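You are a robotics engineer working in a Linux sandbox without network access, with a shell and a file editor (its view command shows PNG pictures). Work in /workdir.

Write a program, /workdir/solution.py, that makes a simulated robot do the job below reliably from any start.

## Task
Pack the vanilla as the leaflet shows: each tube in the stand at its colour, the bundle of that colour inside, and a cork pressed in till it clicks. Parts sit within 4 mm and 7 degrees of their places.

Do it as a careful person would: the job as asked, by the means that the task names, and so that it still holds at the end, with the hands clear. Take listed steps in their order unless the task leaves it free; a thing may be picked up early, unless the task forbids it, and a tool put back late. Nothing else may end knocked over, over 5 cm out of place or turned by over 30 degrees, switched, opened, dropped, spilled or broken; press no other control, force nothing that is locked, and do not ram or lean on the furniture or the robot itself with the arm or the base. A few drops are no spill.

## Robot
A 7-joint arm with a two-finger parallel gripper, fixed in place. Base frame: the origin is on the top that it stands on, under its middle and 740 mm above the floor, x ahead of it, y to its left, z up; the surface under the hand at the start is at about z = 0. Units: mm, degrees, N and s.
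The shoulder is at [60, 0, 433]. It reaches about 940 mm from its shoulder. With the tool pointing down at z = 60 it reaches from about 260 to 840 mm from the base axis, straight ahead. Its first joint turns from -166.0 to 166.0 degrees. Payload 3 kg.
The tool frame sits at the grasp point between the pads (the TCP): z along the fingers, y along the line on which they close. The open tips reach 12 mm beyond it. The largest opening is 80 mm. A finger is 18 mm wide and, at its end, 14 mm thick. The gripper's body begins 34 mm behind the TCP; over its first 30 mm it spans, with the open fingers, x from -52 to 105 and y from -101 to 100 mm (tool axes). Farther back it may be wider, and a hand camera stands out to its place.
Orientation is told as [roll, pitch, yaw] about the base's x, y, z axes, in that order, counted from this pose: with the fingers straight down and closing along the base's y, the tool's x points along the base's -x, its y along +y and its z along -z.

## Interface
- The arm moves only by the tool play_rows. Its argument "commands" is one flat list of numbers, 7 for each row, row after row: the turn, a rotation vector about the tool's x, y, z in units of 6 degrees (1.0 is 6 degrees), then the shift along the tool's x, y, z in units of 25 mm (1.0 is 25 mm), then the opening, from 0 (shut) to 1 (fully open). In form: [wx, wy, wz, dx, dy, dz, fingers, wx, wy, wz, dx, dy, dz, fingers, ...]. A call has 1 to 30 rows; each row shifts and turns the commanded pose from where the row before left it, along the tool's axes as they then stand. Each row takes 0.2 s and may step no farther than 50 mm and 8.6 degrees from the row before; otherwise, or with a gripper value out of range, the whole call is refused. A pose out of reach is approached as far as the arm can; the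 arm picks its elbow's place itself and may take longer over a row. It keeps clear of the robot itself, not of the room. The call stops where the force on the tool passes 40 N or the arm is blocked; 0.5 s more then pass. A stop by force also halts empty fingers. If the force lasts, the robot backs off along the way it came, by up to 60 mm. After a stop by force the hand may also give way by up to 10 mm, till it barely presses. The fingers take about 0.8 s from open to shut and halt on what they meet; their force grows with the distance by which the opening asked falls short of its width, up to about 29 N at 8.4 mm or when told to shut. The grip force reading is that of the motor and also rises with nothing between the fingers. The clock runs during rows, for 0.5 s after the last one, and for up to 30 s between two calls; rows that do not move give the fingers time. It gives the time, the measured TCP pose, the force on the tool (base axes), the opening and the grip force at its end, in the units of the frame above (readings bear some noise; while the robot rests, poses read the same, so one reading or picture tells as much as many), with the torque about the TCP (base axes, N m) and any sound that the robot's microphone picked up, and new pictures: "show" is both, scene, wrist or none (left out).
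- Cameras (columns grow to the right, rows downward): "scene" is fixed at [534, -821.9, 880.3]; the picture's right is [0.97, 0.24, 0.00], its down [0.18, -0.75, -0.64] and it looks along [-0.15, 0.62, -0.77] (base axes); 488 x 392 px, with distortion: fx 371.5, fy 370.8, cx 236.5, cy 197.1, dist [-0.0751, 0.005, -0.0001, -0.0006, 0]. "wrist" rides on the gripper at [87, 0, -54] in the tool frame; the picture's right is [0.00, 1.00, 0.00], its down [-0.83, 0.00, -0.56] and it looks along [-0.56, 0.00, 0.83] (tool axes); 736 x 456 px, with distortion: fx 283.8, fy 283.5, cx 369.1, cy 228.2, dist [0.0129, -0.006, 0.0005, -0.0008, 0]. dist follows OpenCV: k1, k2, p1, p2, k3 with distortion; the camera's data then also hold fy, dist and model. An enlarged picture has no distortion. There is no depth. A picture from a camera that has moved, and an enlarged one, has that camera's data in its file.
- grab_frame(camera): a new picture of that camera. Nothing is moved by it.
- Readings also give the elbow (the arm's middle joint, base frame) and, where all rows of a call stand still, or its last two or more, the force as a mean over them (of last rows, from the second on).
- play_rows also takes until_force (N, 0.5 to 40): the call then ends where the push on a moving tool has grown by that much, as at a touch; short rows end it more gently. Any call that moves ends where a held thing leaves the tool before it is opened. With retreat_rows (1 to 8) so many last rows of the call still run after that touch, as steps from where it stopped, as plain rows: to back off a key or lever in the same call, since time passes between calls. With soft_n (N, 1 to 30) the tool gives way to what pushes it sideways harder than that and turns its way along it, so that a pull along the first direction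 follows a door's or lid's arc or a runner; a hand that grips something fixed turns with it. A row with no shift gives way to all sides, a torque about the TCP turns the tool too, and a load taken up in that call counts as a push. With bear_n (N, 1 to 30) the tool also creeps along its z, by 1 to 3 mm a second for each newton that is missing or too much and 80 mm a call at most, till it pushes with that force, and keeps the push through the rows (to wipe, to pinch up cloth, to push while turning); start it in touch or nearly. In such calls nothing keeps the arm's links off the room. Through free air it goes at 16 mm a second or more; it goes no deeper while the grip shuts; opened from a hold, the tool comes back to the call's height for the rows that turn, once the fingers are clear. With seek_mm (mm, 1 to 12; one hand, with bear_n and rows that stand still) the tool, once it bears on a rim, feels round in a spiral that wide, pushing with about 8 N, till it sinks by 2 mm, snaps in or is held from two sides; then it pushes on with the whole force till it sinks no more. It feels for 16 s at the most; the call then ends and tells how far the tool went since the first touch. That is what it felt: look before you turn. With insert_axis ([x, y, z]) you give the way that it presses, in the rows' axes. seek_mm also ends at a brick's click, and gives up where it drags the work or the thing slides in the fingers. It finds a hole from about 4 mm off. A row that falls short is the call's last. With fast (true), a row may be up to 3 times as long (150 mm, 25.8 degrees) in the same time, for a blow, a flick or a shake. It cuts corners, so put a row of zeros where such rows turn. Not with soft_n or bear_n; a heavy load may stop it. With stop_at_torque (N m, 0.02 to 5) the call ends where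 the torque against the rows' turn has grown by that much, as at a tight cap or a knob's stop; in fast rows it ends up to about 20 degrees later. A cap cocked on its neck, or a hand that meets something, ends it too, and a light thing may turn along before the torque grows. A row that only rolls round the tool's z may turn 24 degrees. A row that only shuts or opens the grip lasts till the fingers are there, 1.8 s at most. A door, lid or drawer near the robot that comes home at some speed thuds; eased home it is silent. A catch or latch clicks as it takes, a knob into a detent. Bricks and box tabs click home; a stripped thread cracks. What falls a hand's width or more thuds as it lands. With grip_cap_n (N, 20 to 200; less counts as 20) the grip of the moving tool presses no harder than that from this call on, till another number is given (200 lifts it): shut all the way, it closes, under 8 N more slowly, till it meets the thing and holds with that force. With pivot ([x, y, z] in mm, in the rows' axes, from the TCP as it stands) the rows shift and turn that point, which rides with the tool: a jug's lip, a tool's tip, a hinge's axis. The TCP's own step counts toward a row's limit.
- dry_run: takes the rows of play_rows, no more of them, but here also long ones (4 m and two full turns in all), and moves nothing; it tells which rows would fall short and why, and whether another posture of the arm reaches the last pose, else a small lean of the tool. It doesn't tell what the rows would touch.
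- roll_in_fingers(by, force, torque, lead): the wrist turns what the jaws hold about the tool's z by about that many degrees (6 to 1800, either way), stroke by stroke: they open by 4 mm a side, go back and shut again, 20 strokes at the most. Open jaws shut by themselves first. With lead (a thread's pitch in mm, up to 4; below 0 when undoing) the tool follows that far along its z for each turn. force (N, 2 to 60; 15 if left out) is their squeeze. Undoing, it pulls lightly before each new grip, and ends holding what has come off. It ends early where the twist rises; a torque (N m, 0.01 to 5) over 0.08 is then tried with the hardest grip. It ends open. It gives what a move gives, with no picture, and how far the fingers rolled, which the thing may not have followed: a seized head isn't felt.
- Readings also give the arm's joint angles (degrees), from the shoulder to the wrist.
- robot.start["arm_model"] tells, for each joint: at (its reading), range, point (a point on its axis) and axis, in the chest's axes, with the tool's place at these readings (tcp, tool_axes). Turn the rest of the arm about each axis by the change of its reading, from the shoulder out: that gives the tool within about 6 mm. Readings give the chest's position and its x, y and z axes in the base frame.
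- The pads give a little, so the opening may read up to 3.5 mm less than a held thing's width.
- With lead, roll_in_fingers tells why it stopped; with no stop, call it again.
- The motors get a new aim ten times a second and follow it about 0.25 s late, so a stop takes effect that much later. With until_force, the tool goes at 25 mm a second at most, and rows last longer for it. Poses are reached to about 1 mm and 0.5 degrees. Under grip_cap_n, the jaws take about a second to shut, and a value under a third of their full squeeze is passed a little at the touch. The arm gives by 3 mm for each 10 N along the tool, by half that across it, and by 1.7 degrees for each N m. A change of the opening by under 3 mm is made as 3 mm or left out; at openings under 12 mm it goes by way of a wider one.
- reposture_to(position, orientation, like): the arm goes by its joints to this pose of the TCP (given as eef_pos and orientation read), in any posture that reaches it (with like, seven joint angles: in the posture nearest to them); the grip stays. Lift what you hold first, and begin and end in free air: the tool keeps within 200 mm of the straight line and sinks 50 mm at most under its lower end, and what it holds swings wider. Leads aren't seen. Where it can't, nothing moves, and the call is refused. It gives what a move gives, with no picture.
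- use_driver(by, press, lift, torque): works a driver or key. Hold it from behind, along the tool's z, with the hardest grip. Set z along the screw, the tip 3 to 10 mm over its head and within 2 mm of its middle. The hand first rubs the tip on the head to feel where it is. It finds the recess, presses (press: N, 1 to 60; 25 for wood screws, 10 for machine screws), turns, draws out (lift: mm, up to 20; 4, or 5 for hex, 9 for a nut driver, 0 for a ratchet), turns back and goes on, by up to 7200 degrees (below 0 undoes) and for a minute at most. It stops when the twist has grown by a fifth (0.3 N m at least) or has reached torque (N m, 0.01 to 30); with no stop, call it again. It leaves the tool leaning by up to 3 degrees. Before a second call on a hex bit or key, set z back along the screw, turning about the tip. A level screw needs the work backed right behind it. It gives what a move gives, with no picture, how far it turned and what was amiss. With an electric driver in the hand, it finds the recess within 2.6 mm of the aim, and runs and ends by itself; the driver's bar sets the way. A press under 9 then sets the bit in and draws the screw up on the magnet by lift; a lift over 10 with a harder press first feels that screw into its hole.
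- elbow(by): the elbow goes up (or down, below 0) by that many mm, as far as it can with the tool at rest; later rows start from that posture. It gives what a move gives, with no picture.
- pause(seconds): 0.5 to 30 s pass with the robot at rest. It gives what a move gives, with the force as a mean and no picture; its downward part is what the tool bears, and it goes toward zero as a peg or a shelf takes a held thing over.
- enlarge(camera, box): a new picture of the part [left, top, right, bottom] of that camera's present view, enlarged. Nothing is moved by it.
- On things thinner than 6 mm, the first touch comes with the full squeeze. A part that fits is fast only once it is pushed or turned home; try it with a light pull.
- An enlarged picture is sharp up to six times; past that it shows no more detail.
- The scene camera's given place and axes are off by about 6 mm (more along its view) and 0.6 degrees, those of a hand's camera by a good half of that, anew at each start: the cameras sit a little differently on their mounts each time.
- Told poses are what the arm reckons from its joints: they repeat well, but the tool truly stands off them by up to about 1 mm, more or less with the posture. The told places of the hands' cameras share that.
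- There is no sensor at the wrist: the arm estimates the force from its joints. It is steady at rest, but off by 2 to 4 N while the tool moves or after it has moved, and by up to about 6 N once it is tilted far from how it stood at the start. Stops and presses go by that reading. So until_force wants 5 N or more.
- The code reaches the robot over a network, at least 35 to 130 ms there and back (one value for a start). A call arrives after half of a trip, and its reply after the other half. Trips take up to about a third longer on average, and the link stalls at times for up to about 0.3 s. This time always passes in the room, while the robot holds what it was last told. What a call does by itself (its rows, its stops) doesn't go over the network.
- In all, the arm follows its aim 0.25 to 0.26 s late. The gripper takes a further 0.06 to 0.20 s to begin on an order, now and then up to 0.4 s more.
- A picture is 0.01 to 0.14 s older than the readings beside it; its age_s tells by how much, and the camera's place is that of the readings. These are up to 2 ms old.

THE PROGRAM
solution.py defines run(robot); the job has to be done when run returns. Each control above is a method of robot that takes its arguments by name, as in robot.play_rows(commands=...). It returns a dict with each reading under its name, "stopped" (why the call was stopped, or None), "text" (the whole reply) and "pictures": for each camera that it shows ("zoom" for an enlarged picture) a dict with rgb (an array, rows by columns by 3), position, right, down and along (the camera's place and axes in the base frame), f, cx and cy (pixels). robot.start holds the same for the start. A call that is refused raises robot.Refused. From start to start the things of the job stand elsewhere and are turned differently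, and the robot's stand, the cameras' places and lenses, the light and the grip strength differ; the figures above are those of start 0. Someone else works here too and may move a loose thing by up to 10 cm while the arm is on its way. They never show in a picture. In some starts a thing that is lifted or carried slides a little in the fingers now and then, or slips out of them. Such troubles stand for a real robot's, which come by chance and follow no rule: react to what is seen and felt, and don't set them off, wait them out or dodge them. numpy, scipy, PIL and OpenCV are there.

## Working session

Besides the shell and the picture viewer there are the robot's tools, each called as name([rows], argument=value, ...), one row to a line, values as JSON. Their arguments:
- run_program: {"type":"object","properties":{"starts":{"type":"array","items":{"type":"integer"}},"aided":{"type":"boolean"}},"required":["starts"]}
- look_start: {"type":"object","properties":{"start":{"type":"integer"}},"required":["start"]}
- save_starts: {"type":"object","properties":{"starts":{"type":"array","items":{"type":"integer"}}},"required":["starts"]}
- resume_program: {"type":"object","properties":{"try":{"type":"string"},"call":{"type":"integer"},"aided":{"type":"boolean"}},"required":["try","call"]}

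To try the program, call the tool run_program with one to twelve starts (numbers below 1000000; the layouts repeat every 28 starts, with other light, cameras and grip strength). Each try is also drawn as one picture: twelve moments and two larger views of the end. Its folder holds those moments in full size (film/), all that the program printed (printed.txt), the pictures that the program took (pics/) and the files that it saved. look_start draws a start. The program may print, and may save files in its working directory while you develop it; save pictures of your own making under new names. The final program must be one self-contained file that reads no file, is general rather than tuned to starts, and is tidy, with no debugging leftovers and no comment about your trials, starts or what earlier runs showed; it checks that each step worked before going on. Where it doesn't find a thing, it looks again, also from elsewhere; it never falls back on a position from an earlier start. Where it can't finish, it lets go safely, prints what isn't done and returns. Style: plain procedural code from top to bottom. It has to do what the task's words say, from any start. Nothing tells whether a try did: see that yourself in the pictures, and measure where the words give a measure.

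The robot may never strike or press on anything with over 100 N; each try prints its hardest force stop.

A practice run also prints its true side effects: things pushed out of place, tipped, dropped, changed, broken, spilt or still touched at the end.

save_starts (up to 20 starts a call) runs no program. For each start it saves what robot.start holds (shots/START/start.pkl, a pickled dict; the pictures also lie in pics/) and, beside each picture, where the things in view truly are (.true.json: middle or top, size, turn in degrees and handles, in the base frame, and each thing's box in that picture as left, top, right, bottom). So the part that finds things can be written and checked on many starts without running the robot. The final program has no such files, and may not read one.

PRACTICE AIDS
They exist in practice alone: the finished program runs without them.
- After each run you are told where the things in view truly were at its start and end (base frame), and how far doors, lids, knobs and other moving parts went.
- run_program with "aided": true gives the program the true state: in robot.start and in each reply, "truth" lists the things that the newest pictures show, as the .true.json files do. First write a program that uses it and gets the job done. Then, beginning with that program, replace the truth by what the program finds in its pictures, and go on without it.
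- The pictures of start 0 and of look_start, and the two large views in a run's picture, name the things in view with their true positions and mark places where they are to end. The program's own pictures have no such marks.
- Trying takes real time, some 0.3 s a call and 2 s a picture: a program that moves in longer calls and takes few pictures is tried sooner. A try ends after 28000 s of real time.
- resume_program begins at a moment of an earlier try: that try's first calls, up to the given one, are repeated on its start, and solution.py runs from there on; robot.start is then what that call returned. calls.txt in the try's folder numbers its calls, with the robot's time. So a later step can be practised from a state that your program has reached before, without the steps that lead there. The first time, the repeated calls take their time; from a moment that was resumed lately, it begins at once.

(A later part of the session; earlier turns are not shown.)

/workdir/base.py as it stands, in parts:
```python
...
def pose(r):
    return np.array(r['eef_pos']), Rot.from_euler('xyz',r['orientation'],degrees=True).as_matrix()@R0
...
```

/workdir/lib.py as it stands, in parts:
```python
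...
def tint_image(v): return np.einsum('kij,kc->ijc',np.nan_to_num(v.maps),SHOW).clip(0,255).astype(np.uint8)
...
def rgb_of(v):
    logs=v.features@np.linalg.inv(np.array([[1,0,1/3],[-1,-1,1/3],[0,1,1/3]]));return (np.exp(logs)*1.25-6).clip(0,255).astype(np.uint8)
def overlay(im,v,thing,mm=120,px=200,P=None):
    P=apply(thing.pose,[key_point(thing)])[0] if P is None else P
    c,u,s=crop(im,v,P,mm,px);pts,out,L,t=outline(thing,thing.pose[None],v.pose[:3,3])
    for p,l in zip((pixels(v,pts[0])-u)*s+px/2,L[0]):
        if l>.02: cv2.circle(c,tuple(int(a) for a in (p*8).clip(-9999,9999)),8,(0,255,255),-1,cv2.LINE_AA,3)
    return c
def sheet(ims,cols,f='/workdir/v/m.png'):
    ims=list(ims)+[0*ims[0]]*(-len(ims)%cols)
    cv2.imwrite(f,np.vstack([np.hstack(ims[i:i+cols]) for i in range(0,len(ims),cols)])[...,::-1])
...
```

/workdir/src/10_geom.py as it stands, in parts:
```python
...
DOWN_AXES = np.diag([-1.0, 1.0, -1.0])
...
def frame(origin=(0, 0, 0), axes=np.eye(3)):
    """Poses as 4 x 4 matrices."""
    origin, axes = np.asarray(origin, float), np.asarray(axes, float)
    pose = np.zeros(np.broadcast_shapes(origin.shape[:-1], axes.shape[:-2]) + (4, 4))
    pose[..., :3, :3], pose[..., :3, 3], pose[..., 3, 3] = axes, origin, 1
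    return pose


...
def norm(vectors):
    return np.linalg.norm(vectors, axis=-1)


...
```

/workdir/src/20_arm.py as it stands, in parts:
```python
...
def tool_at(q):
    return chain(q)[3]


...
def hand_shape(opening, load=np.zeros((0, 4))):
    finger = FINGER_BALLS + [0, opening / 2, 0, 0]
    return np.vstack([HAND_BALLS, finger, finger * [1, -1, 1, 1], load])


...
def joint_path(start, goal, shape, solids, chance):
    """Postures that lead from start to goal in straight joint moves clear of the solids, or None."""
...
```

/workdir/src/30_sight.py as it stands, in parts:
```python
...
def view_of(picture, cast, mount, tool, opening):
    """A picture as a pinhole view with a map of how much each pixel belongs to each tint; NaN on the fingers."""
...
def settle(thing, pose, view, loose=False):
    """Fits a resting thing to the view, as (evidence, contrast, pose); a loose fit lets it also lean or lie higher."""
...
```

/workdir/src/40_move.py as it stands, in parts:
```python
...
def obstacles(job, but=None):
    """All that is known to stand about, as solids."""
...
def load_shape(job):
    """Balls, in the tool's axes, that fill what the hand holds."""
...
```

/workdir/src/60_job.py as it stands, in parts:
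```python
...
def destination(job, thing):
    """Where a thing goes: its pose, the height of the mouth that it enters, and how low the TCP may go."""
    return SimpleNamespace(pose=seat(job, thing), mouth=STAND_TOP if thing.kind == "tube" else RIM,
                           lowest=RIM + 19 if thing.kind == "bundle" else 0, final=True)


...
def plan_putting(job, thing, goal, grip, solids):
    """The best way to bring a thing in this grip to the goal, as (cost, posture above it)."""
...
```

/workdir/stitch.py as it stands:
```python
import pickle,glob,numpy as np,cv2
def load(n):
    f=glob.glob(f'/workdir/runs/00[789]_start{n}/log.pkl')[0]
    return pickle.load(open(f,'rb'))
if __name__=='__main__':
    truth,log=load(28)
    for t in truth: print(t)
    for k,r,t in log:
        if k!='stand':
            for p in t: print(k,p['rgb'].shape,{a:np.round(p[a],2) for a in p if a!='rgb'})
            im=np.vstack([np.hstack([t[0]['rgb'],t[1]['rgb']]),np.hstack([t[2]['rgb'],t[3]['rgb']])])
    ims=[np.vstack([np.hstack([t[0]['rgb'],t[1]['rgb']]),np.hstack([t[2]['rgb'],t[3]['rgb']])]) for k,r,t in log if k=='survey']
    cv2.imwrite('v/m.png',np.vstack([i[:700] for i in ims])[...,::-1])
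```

```bash
cd /workdir; cat >> lib.py <<'EOF'
def dump(run,call):
    f=glob.glob(f'/workdir/runs/{run}/d_{call:04d}_*.pkl')[0];d=pickle.load(open(f,'rb'))
    job=SimpleNamespace(**d['job']);job.truth=d['truth'];job.picture=d['picture']
    return job,view_of(d['picture'],job.cast,job.mount,job.tool,job.width)
def named(job,name): return [t for t in job.things if t.name==name]
def calls_of(run): return sorted(int(f.split('/')[-1][2:6]) for f in glob.glob(f'/workdir/runs/{run}/d_*.pkl'))
EOF
grep -n -B3 "RAISED" runs/013_start*/trace.txt | grep -E "snap|RAISED" | grep -v "put \|pack " | cut -c1-170 | awk '{k=$0; sub(/runs\/013_/,"",k); print k}' | head -70; du -sh runs/013_start0
```

```text
start0/trace.txt-26-[  79.7 c43]      snap  tool [402.0, 165.0, 183.0] z [0.0, -0.0, -1.0] (0.2s)
start0/trace.txt:28:[  79.7 c43]    take red tube RAISED RuntimeError("the red tube isn't where it was")
start0/trace.txt-39-[  96.8 c52]      snap  tool [402.0, 165.0, 183.0] z [-0.0, -0.0, -1.0] (0.2s)
start0/trace.txt:41:[  96.8 c52]    take red tube RAISED RuntimeError("the red tube isn't where it was")
start0/trace.txt:92:[ 176.2 c95]        travel  RAISED RuntimeError('a move was refused: it found no way there; nothing moved')
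start0/trace.txt:93:[ 176.2 c95]      hover yellow tube RAISED RuntimeError('a move was refused: it found no way there; nothing moved')
start0/trace.txt:99:[ 180.8 c98]        travel  RAISED RuntimeError('a move was refused: it found no way there; nothing moved')
start0/trace.txt:100:[ 180.8 c98]      hover yellow tube RAISED RuntimeError('a move was refused: it found no way there; nothing moved')
start0/trace.txt:105:[ 183.8 c100]        travel  RAISED RuntimeError('a move was refused: it found no way there; nothing moved')
start0/trace.txt:106:[ 183.8 c100]      hover yellow tube RAISED RuntimeError('a move was refused: it found no way there; nothing moved')
start0/trace.txt:169:[ 273.8 c152]        travel  RAISED RuntimeError('a move was refused: it found no way there; nothing moved')
start0/trace.txt:170:[ 273.8 c152]      hover green tube RAISED RuntimeError('a move was refused: it found no way there; nothing moved')
start0/trace.txt:176:[ 282.0 c156]        travel  RAISED RuntimeError('a move was refused: it found no way there; nothing moved')
start0/trace.txt:177:[ 282.0 c156]      hover green tube RAISED RuntimeError('a move was refused: it found no way there; nothing moved')
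start0/trace.txt-368-[ 633.7 c340]        snap  tool [448.0, -195.0, 212.0] z [-0.08, 0.25, -0.97] (0.3s)
start0/trace.txt:370:[ 633.7 c340]      hover cork RAISED RuntimeError("the cork doesn't show between the fingers")
start0/trace.txt-377-[ 641.1 c345]        snap  tool [448.0, -196.0, 213.0] z [-0.08, 0.25, -0.97] (0.3s)
start0/trace.txt:379:[ 641.1 c345]      hover cork RAISED RuntimeError("the cork doesn't show between the fingers")
start0/trace.txt-386-[ 648.2 c350]        snap  tool [448.0, -195.0, 213.0] z [-0.08, 0.24, -0.97] (0.2s)
start0/trace.txt:388:[ 648.2 c350]      hover cork RAISED RuntimeError("the cork doesn't show between the fingers")
start0/trace.txt-396-[ 657.7 c356]          snap  tool [432.0, -522.0, 70.0] z [0.03, 0.26, -0.97] (0.2s)
start0/trace.txt:398:[ 657.7 c356]        hover cork RAISED RuntimeError("the cork doesn't show between the fingers")
start0/trace.txt:400:[ 657.7 c356]    set_aside cork RAISED RuntimeError("the cork doesn't show between the fingers")
start0/trace.txt-506-[ 800.9 c454]      snap  tool [315.0, -304.0, 80.0] z [0.0, 0.0, -1.0] (0.2s)
start0/trace.txt:508:[ 800.9 c454]    take cork RAISED RuntimeError("the cork isn't where it was")
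start0/trace.txt-519-[ 813.8 c464]      snap  tool [316.0, -303.0, 80.0] z [0.0, 0.0, -1.0] (0.3s)
start0/trace.txt:521:[ 813.8 c464]    take cork RAISED RuntimeError("the cork isn't where it was")
start0/trace.txt-532-[ 827.5 c474]      snap  tool [316.0, -302.0, 80.0] z [0.0, -0.0, -1.0] (0.2s)
start0/trace.txt:534:[ 827.5 c474]    take cork RAISED RuntimeError("the cork isn't where it was")
start0/trace.txt-545-[ 839.7 c483]      snap  tool [316.0, -302.0, 80.0] z [-0.0, -0.0, -1.0] (0.2s)
start0/trace.txt:547:[ 839.7 c483]    take cork RAISED RuntimeError("the cork isn't where it was")
start0/trace.txt-558-[ 852.2 c492]      snap  tool [316.0, -302.0, 80.0] z [0.0, 0.0, -1.0] (0.2s)
start0/trace.txt:560:[ 852.2 c492]    take cork RAISED RuntimeError("the cork isn't where it was")
start0/trace.txt-571-[ 866.0 c502]      snap  tool [316.0, -302.0, 80.0] z [-0.0, 0.0, -1.0] (0.2s)
start0/trace.txt:573:[ 866.0 c502]    take cork RAISED RuntimeError("the cork isn't where it was")
start0/trace.txt-584-[ 879.7 c512]      snap  tool [316.0, -302.0, 80.0] z [-0.0, -0.0, -1.0] (0.2s)
start0/trace.txt:586:[ 879.7 c512]    take cork RAISED RuntimeError("the cork isn't where it was")
start0/trace.txt-597-[ 893.1 c522]      snap  tool [316.0, -302.0, 80.0] z [-0.0, -0.0, -1.0] (0.2s)
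start0/trace.txt:599:[ 893.1 c522]    take cork RAISED RuntimeError("the cork isn't where it was")
start0/trace.txt-610-[ 910.2 c534]      snap  tool [316.0, -302.0, 80.0] z [-0.0, -0.0, -1.0] (0.2s)
start0/trace.txt:612:[ 910.2 c534]    take cork RAISED RuntimeError("the cork isn't where it was")
start0/trace.txt-623-[ 923.9 c544]      snap  tool [316.0, -302.0, 80.0] z [-0.0, 0.0, -1.0] (0.3s)
start0/trace.txt:625:[ 923.9 c544]    take cork RAISED RuntimeError("the cork isn't where it was")
start0/trace.txt-639-[ 947.7 c560]      snap  tool [316.0, -302.0, 80.0] z [-0.0, 0.0, -1.0] (0.2s)
start0/trace.txt:641:[ 947.7 c560]    take cork RAISED RuntimeError("the cork isn't where it was")
start0/trace.txt-661-[ 975.5 c578]        snap  tool [462.0, -67.0, 213.0] z [-0.0, -0.0, -1.0] (0.3s)
start0/trace.txt:663:[ 975.5 c578]      hover cork RAISED RuntimeError("the cork doesn't show between the fingers")
start1/trace.txt-26-[  93.9 c49]      snap  tool [421.0, -88.0, 183.0] z [-0.0, -0.0, -1.0] (0.3s)
start1/trace.txt:28:[  93.9 c49]    take red tube RAISED RuntimeError("the red tube isn't where it was")
start1/trace.txt-39-[ 109.7 c58]      snap  tool [419.0, -88.0, 183.0] z [0.0, -0.0, -1.0] (0.1s)
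start1/trace.txt:41:[ 109.7 c58]    take red tube RAISED RuntimeError("the red tube isn't where it was")
start1/trace.txt-52-[ 124.3 c67]      snap  tool [420.0, -88.0, 183.0] z [-0.0, -0.0, -1.0] (0.2s)
start1/trace.txt:54:[ 124.3 c67]    take red tube RAISED RuntimeError("the red tube isn't where it was")
start1/trace.txt-65-[ 138.1 c76]      snap  tool [421.0, -88.0, 183.0] z [-0.0, 0.0, -1.0] (0.2s)
start1/trace.txt:67:[ 138.1 c76]    take red tube RAISED RuntimeError("the red tube isn't where it was")
start1/trace.txt:86:[ 172.4 c94]        travel  RAISED RuntimeError('a move was refused: it found no way there; nothing moved')
start1/trace.txt:87:[ 172.4 c94]      hover red tube RAISED RuntimeError('a move was refused: it found no way there; nothing moved')
start1/trace.txt:156:[ 277.8 c151]        travel  RAISED RuntimeError('a move was refused: it found no way there; nothing moved')
start1/trace.txt:157:[ 277.8 c151]      hover green tube RAISED RuntimeError('a move was refused: it found no way there; nothing moved')
start1/trace.txt:163:[ 282.6 c154]        travel  RAISED RuntimeError('a move was refused: it found no way there; nothing moved')
start1/trace.txt:164:[ 282.6 c154]      hover green tube RAISED RuntimeError('a move was refused: it found no way there; nothing moved')
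start1/trace.txt:169:[ 285.5 c156]        travel  RAISED RuntimeError('a move was refused: it found no way there; nothing moved')
start1/trace.txt:170:[ 285.5 c156]      hover green tube RAISED RuntimeError('a move was refused: it found no way there; nothing moved')
start1/trace.txt:219:[ 355.3 c196]      find blue tube RAISED RuntimeError('no pose gives that view')
start1/trace.txt:220:[ 355.3 c196]    take blue tube RAISED RuntimeError('no pose gives that view')
start1/trace.txt:225:[ 362.9 c198]      find blue tube RAISED RuntimeError('no pose gives that view')
start1/trace.txt:226:[ 362.9 c198]    take blue tube RAISED RuntimeError('no pose gives that view')
start1/trace.txt:230:[ 365.6 c199]      find blue tube RAISED RuntimeError('no pose gives that view')
start1/trace.txt:231:[ 365.6 c199]    take blue tube RAISED RuntimeError('no pose gives that view')
start1/trace.txt:235:[ 368.3 c200]      find blue tube RAISED RuntimeError('no pose gives that view')
134M	runs/013_start0
```

```bash
cd /workdir; df -h /workdir | tail -1; cat > t.py <<'EOF'
from lib import *
ims=[]
for run,c,nm in [('013_start0',43,'red tube'),('013_start1',49,'red tube'),('013_start0',340,'cork'),('013_start0',356,'cork'),('013_start0',454,'cork'),('013_start0',578,'cork')]:
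    job,v=dump(run,c)
    th=min([t for t in named(job,nm) if t.pose is not None],key=lambda t:norm(t.pose[:3,3]-job.tool[:3,3]))
    print(run,c,th.pose[:3,3].round(),[ (round(e),round(k,2)) for e,k,p in [settle(th,th.pose,v)]])
    ims+= [overlay(rgb_of(v),v,th,110,300),overlay(tint_image(v),v,th,110,300)]
sheet(ims,4)
EOF
python3 t.py
```

```text
/dev/vda        252G  2.6G   79G   4% /
013_start0 43 [402. 165.   0.] [(21, np.float64(0.41))]
013_start1 49 [421. -88.   0.] [(15, np.float64(0.38))]
013_start0 340 [ 448. -195.  188.] [(1, np.float64(0.33))]
013_start0 356 [ 432. -522.   45.] [(4, np.float64(0.41))]
013_start0 454 [ 315. -304.   -0.] [(10, np.float64(0.38))]
013_start0 578 [462. -67. 188.] [(-4, np.float64(0.24))]
```

View /workdir/v/m.png

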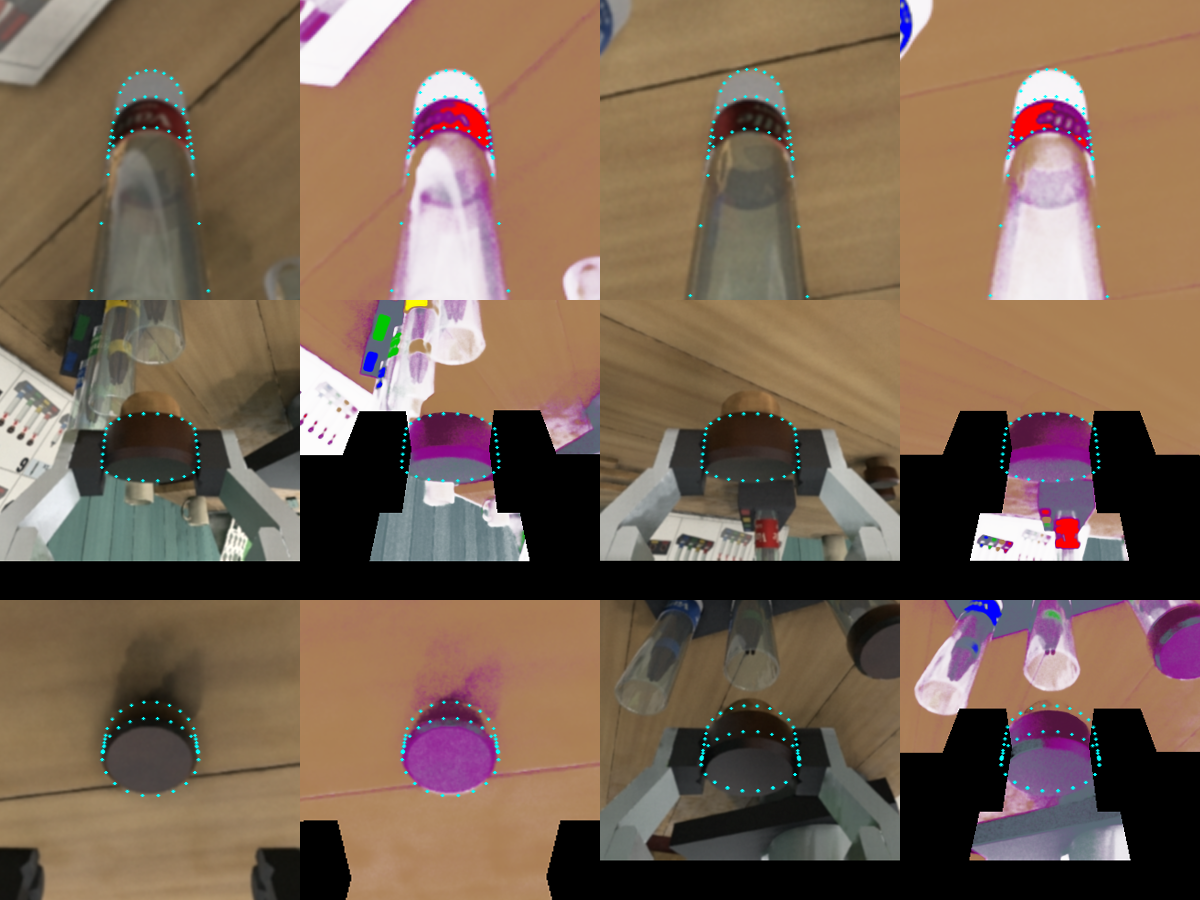

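```bash
cd /workdir; sed -n 84,118p runs/013_start0/trace.txt | cut -c1-230; sed -n 400,440p runs/013_start0/trace.txt | cut -c1-260;  grep -E "^ *(8[2-8]|9[4-9]|100)\b" runs/013_start0/calls.txt | cut -c1-250
```

```text
[ 162.0 c89]      snap  tool [238.0, 126.0, 183.0] z [-0.0, -0.0, -1.0] (0.2s)
[ 162.0 c89]      notice  stand@[458.0, -100.0, 17.0]; blue bundle@[635.0, -282.0, 22.0]; blue tube@[237.0, 243.0, 75.0]; red bundle@[677.0, -321.0, 22.0] e[5.3, -6.3, 0.0]; yellow bundle@[595.0, -245.0, 22.0]; yellow tube@[238.0,
[ 167.8 c90]      glide  True to [238.1, 124.6, 161.0] off [0.7, 0.3, -0.3] push 1.4 w 54.5 (0.0s)
[ 170.4 c91]      glide  True to [238.1, 124.6, 128.0] off [-0.3, -0.4, 0.9] push 1.6 w 54.5 (0.0s)
[ 171.6 c92]      set_fingers  0 -> 29.7 (0.0s)
[ 173.8 c93]      glide  True to [237.8, 124.3, 189.0] off [-0.3, 0.0, -1.0] push -0.6 w 29.7 (0.0s)
[ 173.8 c93]    put yellow tube
[ 173.8 c93]      hover yellow tube
[ 176.2 c95]        travel  RAISED RuntimeError('a move was refused: it found no way there; nothing moved')
[ 176.2 c95]      hover yellow tube RAISED RuntimeError('a move was refused: it found no way there; nothing moved')
[ 176.2 c95]    put yellow tube RAISED RuntimeError('a move was refused: it found no way there; nothing moved')
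[ 176.2 c95]    recover 
[ 178.3 c96]      glide  True to [434.3, 108.5, 295.5] off [-0.6, 0.7, -1.0] push -2.0 w 29.7 (0.0s)
[ 180.8 c97]    put yellow tube
[ 180.8 c97]      hover yellow tube
[ 180.8 c98]        travel  RAISED RuntimeError('a move was refused: it found no way there; nothing moved')
[ 180.8 c98]      hover yellow tube RAISED RuntimeError('a move was refused: it found no way there; nothing moved')
[ 180.8 c98]    put yellow tube RAISED RuntimeError('a move was refused: it found no way there; nothing moved')
[ 180.8 c98]    recover 
[ 183.8 c99]    put yellow tube
[ 183.8 c99]      hover yellow tube
[ 183.8 c100]        travel  RAISED RuntimeError('a move was refused: it found no way there; nothing moved')
[ 183.8 c100]      hover yellow tube RAISED RuntimeError('a move was refused: it found no way there; nothing moved')
[ 183.8 c100]    put yellow tube RAISED RuntimeError('a move was refused: it found no way there; nothing moved')
[ 183.8 c100]    recover 
[ 186.6 c101]    set_aside yellow tube
[ 186.6 c101]      put yellow tube
[ 186.6 c101]        hover yellow tube
[ 195.9 c106]          travel  qerr 0.3 tool [381.0, -467.0, 173.0] w 29.7 (0.1s)
[ 195.9 c107]          snap  tool [381.0, -467.0, 173.0] z [0.0, 0.0, -1.0] (0.2s)
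[ 195.9 c107]          measure_load yellow tube True yellow tube@[383.0, -465.0, 114.0] e[3.1, 2.1, -4.9] grip [-3.0, 0.0, 133.9] rot [0.0, -0.1, 0.0] axis [-0.0, -0.0, 1.0] (0.8s)
[ 198.6 c108]        glide  True to [379.1, -469.5, 153.9] off [-0.5, -0.2, -0.4] push -1.0 w 29.7 (0.0s)
[ 201.4 c109]        glide  True to [379.1, -469.5, 133.9] off [-0.3, -0.2, 0.2] push 1.1 w 29.7 (0.0s)
[ 201.4 c110]        snap  tool [379.0, -470.0, 134.0] z [0.0, 0.0, -1.0] (0.2s)
[ 201.4 c110]        measure_load yellow tube True yellow tube@[381.0, -468.0, 75.0] e[2.6, 2.4, -4.7] grip [-3.0, -0.0, 133.8] rot [0.0, -0.3, -0.0] axis [0.003, 0.003, 1.0] (0.5s)
[ 657.7 c356]    set_aside cork RAISED RuntimeError("the cork doesn't show between the fingers")
[ 657.7 c356]    recover 
[ 660.4 c357]      glide  True to [432.1, -521.7, 119.9] off [0.0, 0.5, -0.3] push 1.1 w 33.0 (0.0s)
[ 663.0 c358]    set_aside cork
[ 663.0 c358]      put cork
[ 663.0 c358]        hover cork
[ 665.9 c360]          travel  qerr 0.6 tool [515.0, -554.0, 70.0] w 33.0 (0.0s)
[ 665.9 c361]          snap  tool [515.0, -554.0, 70.0] z [0.08, 0.24, -0.97] (0.2s)
[ 665.9 c361]          measure_load cork True cork@[515.0, -554.0, 58.0] grip [0.1, -0.0, 24.9] rot [0.0, -12.4, 0.0] axis [-0.012, -0.043, 0.999] (0.3s)
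[ 668.3 c362]        glide  True to [515.2, -554.0, 44.9] off [-0.2, -0.1, 0.2] push 2.6 w 33.0 (0.0s)
[ 671.3 c363]        glide  True to [515.2, -554.0, 24.9] off [-0.4, 0.2, 1.1] push 4.5 w 33.0 (0.0s)
[ 671.3 c364]        snap  tool [515.0, -554.0, 26.0] z [0.06, 0.2, -0.98] (0.2s)
[ 671.3 c364]        measure_load cork True cork@[515.0, -554.0, 14.0] grip [0.1, 0.0, 25.0] rot [0.0, -12.4, 0.0] axis [0.005, -0.0, 1.0] (0.4s)
[ 673.0 c365]        set_fingers  45.5 -> 45.9 (0.0s)
[ 674.8 c366]        glide  True to [511.3, -564.9, 78.3] off [-0.0, -0.2, 0.7] push 0.1 w 45.9 (0.0s)
[ 674.8 c366]    take cork
[ 674.8 c366]      find cork
[ 676.8 c368]        travel  qerr 0.7 tool [515.0, -600.0, 185.0] w 45.9 (0.0s)
[ 676.8 c369]        snap  tool [515.0, -600.0, 185.0] z [-0.0, 0.14, -0.99] (0.2s)
[ 676.8 c369]        notice  stand@[458.0, -97.0, 17.0] e[-0.3, 3.1, 0.0]; cork@[515.0, -557.0, 13.0]; cork@[315.0, -303.0, 13.0]; cork@[483.0, -360.0, 13.0] (1.4s)
[ 676.8 c369]      plan_move cork final True grip [0.0, 0.0, 25.0] lean [0.0, 0.0, 0.0] open 56 q [-51.0, 60.0, 0.0, 79.0, -1.0, 41.0, -110.0] (0.3s)
[ 679.8 c370]      set_fingers  56 -> 56.1 (0.0s)
[ 682.2 c372]      travel  qerr 0.5 tool [515.0, -557.0, 80.0] w 56.1 (0.0s)
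[ 682.2 c373]      snap  tool [515.0, -557.0, 80.0] z [0.0, 0.0, -1.0] (0.2s)
[ 682.2 c373]      notice  stand@[458.0, -97.0, 17.0] e[-0.3, 3.1, 0.0]; cork@[514.0, -556.0, 13.0] (0.5s)
[ 684.2 c374]      glide  True to [513.9, -555.7, 58.0] off [-0.2, 0.1, 0.3] push 1.5 w 56.1 (0.0s)
[ 686.8 c375]      glide  True to [513.9, -555.7, 25.0] off [-0.1, -0.6, -0.6] push 1.7 w 56.1 (0.0s)
[ 688.5 c376]      set_fingers  0 -> 33.3 (0.0s)
[ 690.7 c377]      glide  True to [513.7, -556.3, 84.3] off [0.3, 0.4, 0.8] push 0.2 w 33.3 (0.0s)
[ 690.7 c377]    put cork
[ 690.7 c377]      hover cork
[ 696.8 c381]        travel  qerr 0.4 tool [447.0, -196.0, 213.0] w 33.3 (0.2s)
[ 696.8 c382]        snap  tool [447.0, -196.0, 213.0] z [-0.0, 0.0, -1.0] (0.2s)
[ 696.8 c382]        measure_load cork True cork@[447.0, -193.0, 201.0] e[0.5, 2.0, -1.0] grip [-2.9, -0.0, 25.4] rot [-0.0, -0.0, -0.0] axis [0.001, -0.004, 1.0] (0.3s)
[ 699.4 c383]      glide  True to [447.2, -198.3, 188.4] off [0.3, 0.2, -0.2] push 0.9 w 33.3 (0.0s)
[ 702.0 c384]         !play_rows stopped: stopped in row 10: the force on the tool changed by as much as was asked; the commanded pose now lies on the row's line, as far along as the tool got heard: None F [0.2, 0.6, 0.3] pos [447.7, -198.4, 172.0] w 33.3
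[ 702.0 c384]      glide  False to [447.2, -198.3, 166.4] off [0.5, -0.1, 5.6] push 0.3 w 33.3 (0.0s)
[ 702.0 c385]      snap  tool [448.0, -198.0, 172.0] z [-0.0, -0.01, -1.0] (0.2s)
[ 702.0 c385]      measure_load cork True cork@[448.0, -195.0, 160.0] e[1.0, 1.6, -0.9] grip [-2.9, -0.0, 25.5] rot [-0.0, 0.9, -0.0] axis [-0.001, -0.011, 1.0] (0.4s)
[ 703.8 c386]      set_fingers  45.5 -> 45.5 (0.0s)
[ 705.5 c387]      glide  True to [447.8, -198.1, 227.0] off [-0.5, -0.5, -0.2] push 0.3 w 45.5 (0.0s)
82 152.9 s reposture_to
83 154.9 s reposture_to
84 157.0 s reposture_to
85 158.7 s reposture_to
86 160.5 s reposture_to
87 161.2 s reposture_to
88 162.0 s play_rows
94 176.2 s reposture_to
95 178.3 s play_rows
96 180.8 s pause
97 183.8 s pause
98 186.6 s pause
99 188.9 s reposture_to
100 191.0 s reposture_to
```

```bash
cd /workdir; grep -n "blue tube" runs/013_start1/trace.txt | sed -E 's/(\[[^]]*\]).*(blue tube@[^;]*).*/\1 \2/' | head -30; sed -n 76,92p runs/013_start1/trace.txt | cut -c1-200
```

```text
10:[  46.4 c38] blue tube@[71.0, -1002.0, 15.0]
216:[ 355.3 c196]  pack blue tube
217:[ 355.3 c196]    take blue tube
218:[ 355.3 c196]      find blue tube
219:[ 355.3 c196]      find blue tube RAISED RuntimeError('no pose gives that view')
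220:[ 355.3 c196]    take blue tube RAISED RuntimeError('no pose gives that view')
223:[ 362.9 c198]    take blue tube
224:[ 362.9 c198]      find blue tube
225:[ 362.9 c198]      find blue tube RAISED RuntimeError('no pose gives that view')
226:[ 362.9 c198]    take blue tube RAISED RuntimeError('no pose gives that view')
228:[ 365.6 c199]    take blue tube
229:[ 365.6 c199]      find blue tube
230:[ 365.6 c199]      find blue tube RAISED RuntimeError('no pose gives that view')
231:[ 365.6 c199]    take blue tube RAISED RuntimeError('no pose gives that view')
233:[ 368.3 c200]    take blue tube
234:[ 368.3 c200]      find blue tube
235:[ 368.3 c200]      find blue tube RAISED RuntimeError('no pose gives that view')
236:[ 368.3 c200]    take blue tube RAISED RuntimeError('no pose gives that view')
238:[ 371.1 c201]    take blue tube
239:[ 371.1 c201]      find blue tube
240:[ 371.1 c201]      find blue tube RAISED RuntimeError('no pose gives that view')
241:[ 371.1 c201]    take blue tube RAISED RuntimeError('no pose gives that view')
243:[ 373.8 c202]    take blue tube
244:[ 373.8 c202]      find blue tube
245:[ 373.8 c202]      find blue tube RAISED RuntimeError('no pose gives that view')
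246:[ 373.8 c202]    take blue tube RAISED RuntimeError('no pose gives that view')
248:[ 376.5 c203]    take blue tube
249:[ 376.5 c203]      find blue tube
250:[ 376.5 c203]      find blue tube RAISED RuntimeError('no pose gives that view')
251:[ 376.5 c203]    take blue tube RAISED RuntimeError('no pose gives that view')
[ 152.0 c82]      set_fingers  54 -> 54.0 (0.0s)
[ 154.2 c84]      travel  qerr 1.6 tool [421.0, -88.0, 183.0] w 54.0 (0.0s)
[ 154.2 c85]      snap  tool [421.0, -88.0, 183.0] z [0.0, -0.0, -1.0] (0.2s)
[ 154.2 c85]      notice  stand@[192.0, -235.0, 17.0] e[-2.7, 0.0, 0.0]; green tube@[244.0, -100.0, 75.0]; red tube@[419.0, -88.0, 75.0]; yellow tube@[234.0, 46.0, 75.0] (3.0s)
[ 158.8 c86]      glide  True to [418.8, -87.8, 161.0] off [-0.7, -0.1, 0.3] push 0.6 w 54.0 (0.0s)
[ 161.4 c87]      glide  True to [418.8, -87.8, 128.0] off [0.7, -0.5, 0.0] push 0.6 w 54.0 (0.0s)
[ 162.7 c88]      set_fingers  0 -> 29.5 (0.0s)
[ 164.9 c89]      glide  True to [419.5, -88.2, 188.0] off [-0.3, -0.2, -0.4] push -1.9 w 29.5 (0.0s)
[ 164.9 c89]    put red tube
[ 164.9 c89]      hover red tube
[ 172.4 c94]        travel  RAISED RuntimeError('a move was refused: it found no way there; nothing moved')
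[ 172.4 c94]      hover red tube RAISED RuntimeError('a move was refused: it found no way there; nothing moved')
[ 172.4 c94]    put red tube RAISED RuntimeError('a move was refused: it found no way there; nothing moved')
[ 172.4 c94]    recover 
[ 175.2 c95]    put red tube
[ 175.2 c95]      hover red tube
[ 178.6 c97]        travel  qerr 0.4 tool [96.0, -211.0, 192.0] w 29.5 (0.0s)
```

```bash
cd /workdir; cat > t.py <<'EOF'
from lib import *
np.set_printoptions(linewidth=200,suppress=True)
for run,c,nm in [('013_start0',89,'yellow tube'),('013_start1',85,'red tube')]:
    job,v=dump(run,c)
    th=named(job,nm)[0]
    th.held=True;th.grip=frame([0,0,128],DOWN_AXES);job.width=29.5
    cost,entry=plan_putting(job,th,destination(job,th),th.grip,obstacles(job))
    way=joint_path(job.q,entry,hand_shape(job.width,load_shape(job)),obstacles(job),job.chance)
    q0=job.q;print(np.degrees(q0).round())
    for g in way:
        for q in np.linspace(q0,g,int(np.abs(g-q0).max()/0.9)+2)[1:]:
            T=tool_at(q);print(np.degrees(q).round(),T[:3,3].round(),T[:3,2].round(2))
        q0=g
    print()
EOF
python3 t.py; grep -n -A8 "c15[0-9]\]" runs/013_start0/trace.txt | cut -c1-170 | sed -n 1,30p;  grep -n "plan_move" runs/013_start[0-3]/trace.txt | cut -c6-190 | awk '{k=$4$5$6$1; print}' | grep -v "cork" | cut -c1-200
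```

```text
[  87.   12.  -63.  160. -145.  -18. -141.]
[  57.    6.  -48.  158.  -98.   -1. -140.] [400. 133. 200.] [ 0.32  0.   -0.95]
[  28.   -0.  -33.  155.  -50.   16. -138.] [488. -14. 241.] [ 0.23 -0.23 -0.95]
[  -2.   -6.  -17.  153.   -3.   33. -136.] [ 454. -133.  272.] [ 0.  0. -1.]
[  -3.    8.  -14.  153.    6.   19. -143.] [ 454. -133.  192.] [ 0.  0. -1.]

[ -11.    5.   -2.  161.    0.   14. -170.]
[ -20.   -7.  -21.  156.  -37.    7. -165.] [ 443. -272.  311.] [ 0.3 -0.3 -0.9]
[ -29.  -19.  -39.  150.  -74.    0. -160.] [ 335. -414.  431.] [ 0.41 -0.58 -0.7 ]
[ -37.  -31.  -58.  145. -111.   -7. -155.] [ 141. -471.  485.] [ 0.36 -0.77 -0.53]
[ -28.  -10.  -65.  153. -130.  -13. -108.] [ 169. -359.  290.] [ 0.3  -0.4  -0.87]
[ -19.   10.  -72.  161. -148.  -19.  -61.] [  96. -211.  192.] [-0. -0. -1.]

165:[ 271.6 c150]      set_fingers  0 -> 29.0 (0.0s)
166:[ 273.8 c151]      glide  True to [304.0, 87.9, 187.9] off [0.0, 0.3, 0.2] push 0.1 w 29.0 (0.0s)
167:[ 273.8 c151]    put green tube
168:[ 273.8 c151]      hover green tube
169:[ 273.8 c152]        travel  RAISED RuntimeError('a move was refused: it found no way there; nothing moved')
170:[ 273.8 c152]      hover green tube RAISED RuntimeError('a move was refused: it found no way there; nothing moved')
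171:[ 273.8 c152]    put green tube RAISED RuntimeError('a move was refused: it found no way there; nothing moved')
172:[ 273.8 c152]    recover 
173:[ 276.4 c153]      glide  True to [304.0, 88.2, 238.1] off [-0.4, -0.1, -0.7] push -0.8 w 29.0 (0.0s)
174:[ 279.0 c154]    put green tube
175:[ 279.0 c154]      hover green tube
176:[ 282.0 c156]        travel  RAISED RuntimeError('a move was refused: it found no way there; nothing moved')
177:[ 282.0 c156]      hover green tube RAISED RuntimeError('a move was refused: it found no way there; nothing moved')
178:[ 282.0 c156]    put green tube RAISED RuntimeError('a move was refused: it found no way there; nothing moved')
179:[ 282.0 c156]    recover 
180:[ 284.1 c157]      glide  True to [445.8, 7.7, 263.8] off [-0.1, 0.2, -0.4] push -0.5 w 29.0 (0.0s)
181:[ 286.7 c158]    put green tube
182:[ 286.7 c158]      hover green tube
183-[ 293.2 c162]        travel  qerr 0.4 tool [462.0, -67.0, 192.0] w 29.0 (0.1s)
184-[ 293.2 c163]        snap  tool [462.0, -67.0, 192.0] z [0.0, -0.0, -1.0] (0.3s)
185-[ 293.2 c163]        measure_load green tube True green tube@[462.0, -67.0, 139.0] grip [-0.0, -0.0, 127.5] rot [0.0, -0.3, 0.0] axis [-0.003, 0.005, 1.0] (0.8s)
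186-[ 296.4 c164]      glide  True to [460.4, -67.2, 166.5] off [-0.6, 0.1, -0.2] push 1.3 w 29.0 (0.0s)
187-[ 300.6 c165]         !play_rows stopped: stopped in row 17: the force on the tool changed by as much as was asked; the commanded pose now lies on the row's line, as 
188-[ 300.6 c165]      glide  False to [460.4, -67.2, 130.5] off [-0.0, -0.2, 5.8] push 3.4 w 29.0 (0.0s)
189-[ 300.6 c166]      snap  tool [460.0, -67.0, 136.0] z [-0.0, 0.0, -1.0] (0.1s)
190-[ 300.6 c166]      measure_load green tube True green tube@[460.0, -67.0, 84.0] grip [0.0, -0.0, 127.4] rot [-0.0, -0.2, 0.0] axis [0.001, -0.002, 1.0] (0.6s)
013_start0/trace.txt:23:[  74.1 c39]      plan_move red tube final True grip [0.0, 0.0, 128.0] lean [0.0, 0.0, 0.0] open 54 q [27.0, 6.0, -1.0, 159.0, 0.0, 15.0, -155.0] (0.2s)
013_start0/trace.txt:36:[  88.8 c48]      plan_move red tube final True grip [0.0, 0.0, 128.0] lean [0.0, 0.0, 0.0] open 54 q [27.0, 6.0, -1.0, 159.0, 0.0, 15.0, -155.0] (0.3s)
013_start0/trace.txt:49:[ 106.2 c57]      plan_move red tube final True grip [0.0, 0.0, 128.0] lean [0.0, 0.0, 0.0] open 54 q [27.0, 6.0, -1.0, 159.0, 0.0, 15.0, -155.0] (0.2s)
013_start0/trace.txt:81:[ 147.0 c80]      plan_move yellow tube final True grip [0.0, 0.0, 128.0] lean [0.0, 0.0, 0.0] open 54 q [89.0, 12.0, -67.0, 161.0, -141.0, -18.0, -146.0] (0.2s)
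013_start0/trace.txt:126:[ 207.1 c115]      plan_move yellow tube final True grip [0.0, 0.0, 128.0] lean [0.0, 0.0, 0.0] open 54 q [-56.0, 26.0, 0.0, 123.0, -0.0, 30.0, -104.0] (0.3s)
013_start0/trace.txt:158:[ 251.8 c139]      plan_move green tube final True grip [0.0, 0.0, 128.0] lean [0.0, 0.0, 0.0] open 54 q [-25.0, 16.0, 55.0, 153.0, 142.0, -22.0, -174.0] (0.3s)
013_start0/trace.txt:204:[ 315.9 c176]      plan_move blue tube final True grip [0.0, 0.0, 128.0] lean [0.0, 0.0, 0.0] open 54 q [95.0, 22.0, -51.0, 146.0, -139.0, -26.0, -124.0] (0.4s)
013_start0/trace.txt:240:[ 390.3 c210]      plan_move red bundle final True grip [-8.5, 0.0, 34.0] lean [0.0, -45.0, 0.0] open 36 q [-65.0, 63.0, 28.0, 89.0, 31.0, 42.0, 58.0] (1.0s)
013_start0/trace.txt:269:[ 451.9 c241]      plan_move yellow bundle final True grip [-8.5, 0.0, 34.0] lean [0.0, -45.0, 0.0] open 36 q [-74.0, 54.0, 34.0, 114.0, 36.0, 30.0, 48.0] (1.1s
013_start0/trace.txt:298:[ 510.1 c271]      plan_move green bundle final True grip [-8.5, 0.0, 34.0] lean [0.0, -45.0, 0.0] open 36 q [-57.0, 69.0, 21.0, 72.0, 33.0, 50.0, 61.0] (1.0s)
013_start0/trace.txt:327:[ 563.9 c300]      plan_move blue bundle final True grip [-8.5, 0.0, 34.0] lean [0.0, -45.0, 0.0] open 36 q [-9.0, 69.0, -2.0, 64.0, -35.0, 77.0, -39.0] (1.3s)
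013_start1/trace.txt:23:[  87.5 c45]      plan_move red tube final True grip [0.0, 0.0, 128.0] lean [0.0, 0.0, 0.0] open 54 q [-23.0, 5.0, 8.0, 161.0, -3.0, 14.0, -180.0] (0.2s)
013_start1/trace.txt:36:[ 103.4 c54]      plan_move red tube final True grip [0.0, 0.0, 128.0] lean [0.0, 0.0, 0.0] open 54 q [-10.0, 4.0, -4.0, 161.0, 1.0, 14.0, -171.0] (0.3s)
013_start1/trace.txt:49:[ 118.5 c63]      plan_move red tube final True grip [0.0, 0.0, 128.0] lean [0.0, 0.0, 0.0] open 54 q [-13.0, 5.0, -1.0, 161.0, 0.0, 14.0, -158.0] (0.2s)
013_start1/trace.txt:62:[ 132.9 c72]      plan_move red tube final True grip [0.0, 0.0, 128.0] lean [0.0, 0.0, 0.0] open 54 q [-15.0, 5.0, 1.0, 161.0, -0.0, 14.0, -169.0] (0.2s)
013_start1/trace.txt:75:[ 148.1 c81]      plan_move red tube final True grip [0.0, 0.0, 128.0] lean [0.0, 0.0, 0.0] open 54 q [-10.0, 5.0, -4.0, 161.0, 1.0, 14.0, -171.0] (0.2s)
013_start1/trace.txt:113:[ 206.3 c113]      plan_move yellow tube final True grip [0.0, 0.0, 128.0] lean [0.0, -42.0, 0.0] open 54 q [1.0, 7.0, 17.0, 160.0, -7.0, 55.0, -179.0] (0.7s)
013_start1/trace.txt:145:[ 249.2 c137]      plan_move green tube final True grip [0.0, 0.0, 128.0] lean [0.0, -15.0, 0.0] open 54 q [-10.0, 13.0, 8.0, 156.0, 146.0, -24.0, -17.0] (0.5s)
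013_start1/trace.txt:190:[ 307.2 c170]      plan_move green tube final True grip [0.0, 0.0, 128.0] lean [0.0, 0.0, 0.0] open 54 q [-96.0, 27.0, -0.0, 122.0, 0.0, 31.0, -121.0] (0.2s)
013_start2/trace.txt:23:[  80.3 c43]      plan_move red tube final True grip [0.0, 0.0, 128.0] lean [0.0, 0.0, 0.0] open 54 q [65.0, 63.0, -6.0, 55.0, 6.0, 61.0, 96.0] (0.3s)
013_start2/trace.txt:55:[ 124.8 c67]      plan_move yellow tube final True grip [0.0, 0.0, 128.0] lean [0.0, 0.0, 0.0] open 54 q [76.0, 62.0, 2.0, 57.0, -2.0, 61.0, 31.0] (0.3s)
013_start2/trace.txt:90:[ 176.7 c98]      plan_move green tube final True grip [0.0, 0.0, 128.0] lean [0.0, -15.0, 0.0] open 54 q [79.0, 58.0, -11.0, 71.0, 4.0, 38.0, 24.0] (0.4s)
013_start2/trace.txt:122:[ 227.8 c128]      plan_move blue tube final True grip [0.0, 0.0, 128.0] lean [0.0, -30.0, 0.0] open 54 q [65.0, 63.0, 2.0, 67.0, 6.0, 19.0, -12.0] (0.5s)
013_start2/trace.txt:153:[ 272.1 c154]      plan_move red bundle final True grip [-8.5, 0.0, 34.0] lean [0.0, -45.0, 0.0] open 36 q [19.0, 39.0, 9.0, 127.0, 21.0, 55.0, 15.0] (0.9s)
013_start2/trace.txt:182:[ 329.7 c182]      plan_move yellow bundle final True grip [-8.5, 0.0, 34.0] lean [0.0, -60.0, 0.0] open 36 q [33.0, 37.0, 9.0, 126.0, 24.0, 41.0, 25.0] (0.9s)
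013_start2/trace.txt:211:[ 388.6 c211]      plan_move green bundle final True grip [-8.5, 0.0, 34.0] lean [0.0, -45.0, 0.0] open 36 q [15.0, 37.0, 7.0, 132.0, 18.0, 54.0, 11.0] (0.9s)
013_start2/trace.txt:240:[ 441.8 c239]      plan_move blue bundle final True grip [-8.5, 0.0, 34.0] lean [0.0, -45.0, 0.0] open 36 q [24.0, 42.0, 10.0, 121.0, 23.0, 57.0, 18.0] (0.8s)
013_start3/trace.txt:26:[  81.5 c44]      plan_move red tube final True grip [0.0, 0.0, 128.0] lean [0.0, 0.0, 0.0] open 54 q [108.0, 3.0, -25.0, 164.0, 5.0, 13.0, -31.0] (0.3s)
013_start3/trace.txt:58:[ 129.0 c70]      plan_move yellow tube final True grip [0.0, 0.0, 128.0] lean [0.0, 0.0, 0.0] open 54 q [43.0, 16.0, 55.0, 154.0, 142.0, -21.0, -119.0] (0.2s)
013_start3/trace.txt:90:[ 181.6 c99]      plan_move green tube final True grip [0.0, 0.0, 128.0] lean [0.0, 0.0, 0.0] open 54 q [36.0, -1.0, 32.0, 169.0, 1.0, 12.0, -173.0] (0.3s)
013_start3/trace.txt:122:[ 225.5 c123]      plan_move blue tube final True grip [0.0, 0.0, 128.0] lean [0.0, 0.0, 0.0] open 54 q [88.0, 6.0, 6.0, 159.0, -2.0, 15.0, -144.0] (0.2s)
013_start3/trace.txt:135:[ 237.7 c132]      plan_move blue tube final True grip [0.0, 0.0, 128.0] lean [0.0, 0.0, 0.0] open 54 q [100.0, 6.0, -5.0, 159.0, 2.0, 15.0, -111.0] (0.2s)
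013_start3/trace.txt:167:[ 276.2 c155]      plan_move red bundle final True grip [-8.5, 0.0, 34.0] lean [0.0, -45.0, 0.0] open 36 q [-25.0, 63.0, 45.0, 112.0, 47.0, 7.0, 54.0] (1.1s)
013_start3/trace.txt:196:[ 338.8 c186]      plan_move yellow bundle final True grip [-8.5, 0.0, 34.0] lean [0.0, -60.0, 0.0] open 36 q [48.0, 62.0, -8.0, 74.0, -10.0, 70.0, -28.0] (0.8s
013_start3/trace.txt:225:[ 393.2 c213]      plan_move green bundle final True grip [-8.5, 0.0, 34.0] lean [0.0, -45.0, 0.0] open 36 q [-25.0, 67.0, 44.0, 104.0, 26.0, 12.0, 71.0] (0.9s)
013_start3/trace.txt:254:[ 451.1 c243]      plan_move blue bundle final True grip [-8.5, 0.0, 34.0] lean [0.0, -60.0, 0.0] open 36 q [48.0, 69.0, -15.0, 62.0, -4.0, 75.0, -35.0] (1.0s)
```

```bash
cd /workdir; cat src/10_geom.py src/20_arm.py > solution.py; cat >> solution.py <<'EOF'
def run(robot):
    def go(q):
        T=tool_at(np.radians(q))
        o=Rotation.from_matrix(T[:3,:3]@DOWN_AXES).as_euler("xyz",degrees=True)
        try:
            r=robot.reposture_to(position=T[:3,3].tolist(),orientation=o.tolist(),like=[float(a) for a in q])
            print('ok ',np.round(q).astype(int).tolist(),'->',np.round(r['joint angles']).astype(int).tolist(),np.round(np.array(r['eef_pos'])-T[:3,3]).tolist(),r['clock'],r['stopped']);return True
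        except robot.Refused as e:
            print('REF',np.round(q).astype(int).tolist(),e);return False
    print(robot.start['joint angles'],robot.start['clock'])
    S=np.array(robot.start['joint angles']);A=np.array([57,6,-48,158,-98,-1,-140.]);B=np.array([28,0,-33,155,-50,16,-138.]);C=np.array([-2,-6,-17,153,-3,33,-136.])
    go(A)
    for f in (1,0.75,0.5,0.25,0.1):
        if go(A+f*(B-A)): go(A)
    print('small steps')
    for f in np.linspace(0,1,6)[1:]: go(A+f*(B-A))
    go(C);go(B);go(A);go(C);go(A)
EOF
grep -E "^ *(9[0-4])\b" runs/013_start0/calls.txt
```

```text
90 167.8 s play_rows
91 170.4 s play_rows
92 171.6 s play_rows
93 173.8 s play_rows
94 176.2 s reposture_to
```

resume_program(try="013_start0", call=93)

```text
start 0: the program ran to its end; ended at 209 s after 21 calls; force stops 0; side effects: vn tube yellow is still touched; picture: runs/014_start0/film.png
truly, at the start (base frame, mm): vanilla stand middle [458.0, -100.0, 17.0], turned 84.0 degrees; red label tube middle [402.0, 164.0, 75.0], turned -48.0 degrees; red tied vanilla bundle middle [672.0, -315.0, 22.0], turned -43.0 degrees; yellow label tube middle [238.0, 125.0, 75.0], turned 171.0 degrees; yellow tied vanilla bundle middle [596.0, -245.0, 22.0], turned -43.0 degrees; green label tube middle [303.0, 87.0, 75.0], turned 164.0 degrees; green tied vanilla bundle middle [710.0, -350.0, 22.0], turned -43.0 degrees; blue label tube middle [237.0, 243.0, 75.0], turned 111.0 degrees; blue tied vanilla bundle middle [634.0, -280.0, 22.0], turned -43.0 degrees; cork stopper middle [315.0, -303.0, 13.0], turned 135.0 degrees; cork stopper middle [483.0, -361.0, 13.0], turned 161.0 degrees; cork stopper middle [296.0, -228.0, 13.0], turned -22.0 degrees; cork stopper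 middle [672.0, -487.0, 13.0], turned 158.0 degrees; vanilla leaflet middle [628.0, 133.0, 133.0], turned -45.0 degrees
truly, at the end (base frame, mm): vanilla stand middle [458.0, -100.0, 17.0], turned 84.0 degrees; red label tube middle [447.0, -199.0, 83.0], turned -108.0 degrees; red tied vanilla bundle middle [672.0, -315.0, 22.0], turned -43.0 degrees; yellow label tube middle [414.0, 127.0, 146.0], turned 105.0 degrees; yellow tied vanilla bundle middle [596.0, -245.0, 22.0], turned -43.0 degrees; green label tube middle [303.0, 87.0, 75.0], turned 164.0 degrees; green tied vanilla bundle middle [710.0, -350.0, 22.0], turned -43.0 degrees; blue label tube middle [237.0, 243.0, 75.0], turned 111.0 degrees; blue tied vanilla bundle middle [634.0, -280.0, 22.0], turned -43.0 degrees; cork stopper middle [315.0, -303.0, 13.0], turned 135.0 degrees; cork stopper middle [483.0, -361.0, 13.0], turned 161.0 degrees; cork stopper middle [296.0, -228.0, 13.0], turned -22.0 degrees; cork stopper middle [672.0, -487.0, 13.0], turned 158.0 degrees; vanilla leaflet middle [628.0, 133.0, 133.0], turned -45.0 degrees
[95.3, 12.3, -72.9, 161.2, -141.3, -19.3, -146.4] 173.8
ok  [57, 6, -48, 158, -98, -1, -140] -> [55, 6, -46, 158, -96, -1, -142] [0.0, -0.0, 0.0] 176.1 None
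ok  [28, 0, -33, 155, -50, 16, -138] -> [44, 0, -49, 155, -50, 16, -138] [0.0, 0.0, -0.0] 178.1 None
ok  [57, 6, -48, 158, -98, -1, -140] -> [50, 5, -41, 158, -98, 0, -140] [-1.0, -0.0, -0.0] 180.2 None
ok  [35, 2, -37, 156, -62, 12, -138] -> [43, 2, -44, 156, -62, 11, -139] [-0.0, -0.0, -0.0] 181.9 None
ok  [57, 6, -48, 158, -98, -1, -140] -> [55, 6, -46, 158, -96, -1, -143] [0.0, 0.0, 0.0] 183.5 None
ok  [42, 3, -40, 156, -74, 8, -139] -> [41, 3, -39, 156, -74, 8, -139] [-0.0, -0.0, -0.0] 184.9 None
ok  [57, 6, -48, 158, -98, -1, -140] -> [54, 6, -45, 158, -99, -1, -139] [-0.0, 0.0, -0.0] 186.3 None
ok  [50, 4, -44, 157, -86, 3, -140] -> [52, 5, -47, 157, -87, 3, -139] [1.0, 0.0, 1.0] 187.3 None
ok  [57, 6, -48, 158, -98, -1, -140] -> [53, 6, -44, 158, -98, 0, -140] [-0.0, 1.0, -1.0] 188.4 None
ok  [54, 5, -46, 158, -93, 1, -140] -> [52, 5, -45, 158, -94, 1, -140] [-0.0, -0.0, -0.0] 189.3 None
ok  [57, 6, -48, 158, -98, -1, -140] -> [53, 5, -44, 158, -97, 0, -141] [-1.0, 0.0, 0.0] 190.2 None
small steps
ok  [51, 5, -45, 157, -88, 2, -140] -> [51, 5, -45, 157, -89, 2, -139] [1.0, -1.0, 0.0] 191.2 None
ok  [45, 4, -42, 157, -79, 6, -139] -> [49, 4, -46, 157, -78, 6, -140] [-0.0, 0.0, -0.0] 192.3 None
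ok  [40, 2, -39, 156, -69, 9, -139] -> [47, 2, -46, 156, -68, 9, -140] [-0.0, 0.0, 0.0] 193.3 None
ok  [34, 1, -36, 156, -60, 13, -138] -> [45, 1, -47, 156, -59, 12, -139] [1.0, -0.0, 0.0] 194.4 None
ok  [28, 0, -33, 155, -50, 16, -138] -> [42, 0, -48, 155, -51, 16, -137] [-0.0, 0.0, 0.0] 195.6 None
ok  [-2, -6, -17, 153, -3, 33, -136] -> [0, -6, -19, 153, -4, 33, -136] [0.0, 0.0, 1.0] 197.7 None
ok  [28, 0, -33, 155, -50, 16, -138] -> [6, 0, -11, 155, -50, 16, -138] [0.0, 0.0, -0.0] 199.7 None
ok  [57, 6, -48, 158, -98, -1, -140] -> [53, 6, -44, 158, -98, -1, -140] [-0.0, -1.0, -1.0] 202.0 None
ok  [-2, -6, -17, 153, -3, 33, -136] -> [1, -6, -20, 153, -4, 33, -136] [0.0, 0.0, 1.0] 205.5 None
ok  [57, 6, -48, 158, -98, -1, -140] -> [54, 6, -45, 158, -99, 0, -139] [0.0, 0.0, -0.0] 208.9 None
```

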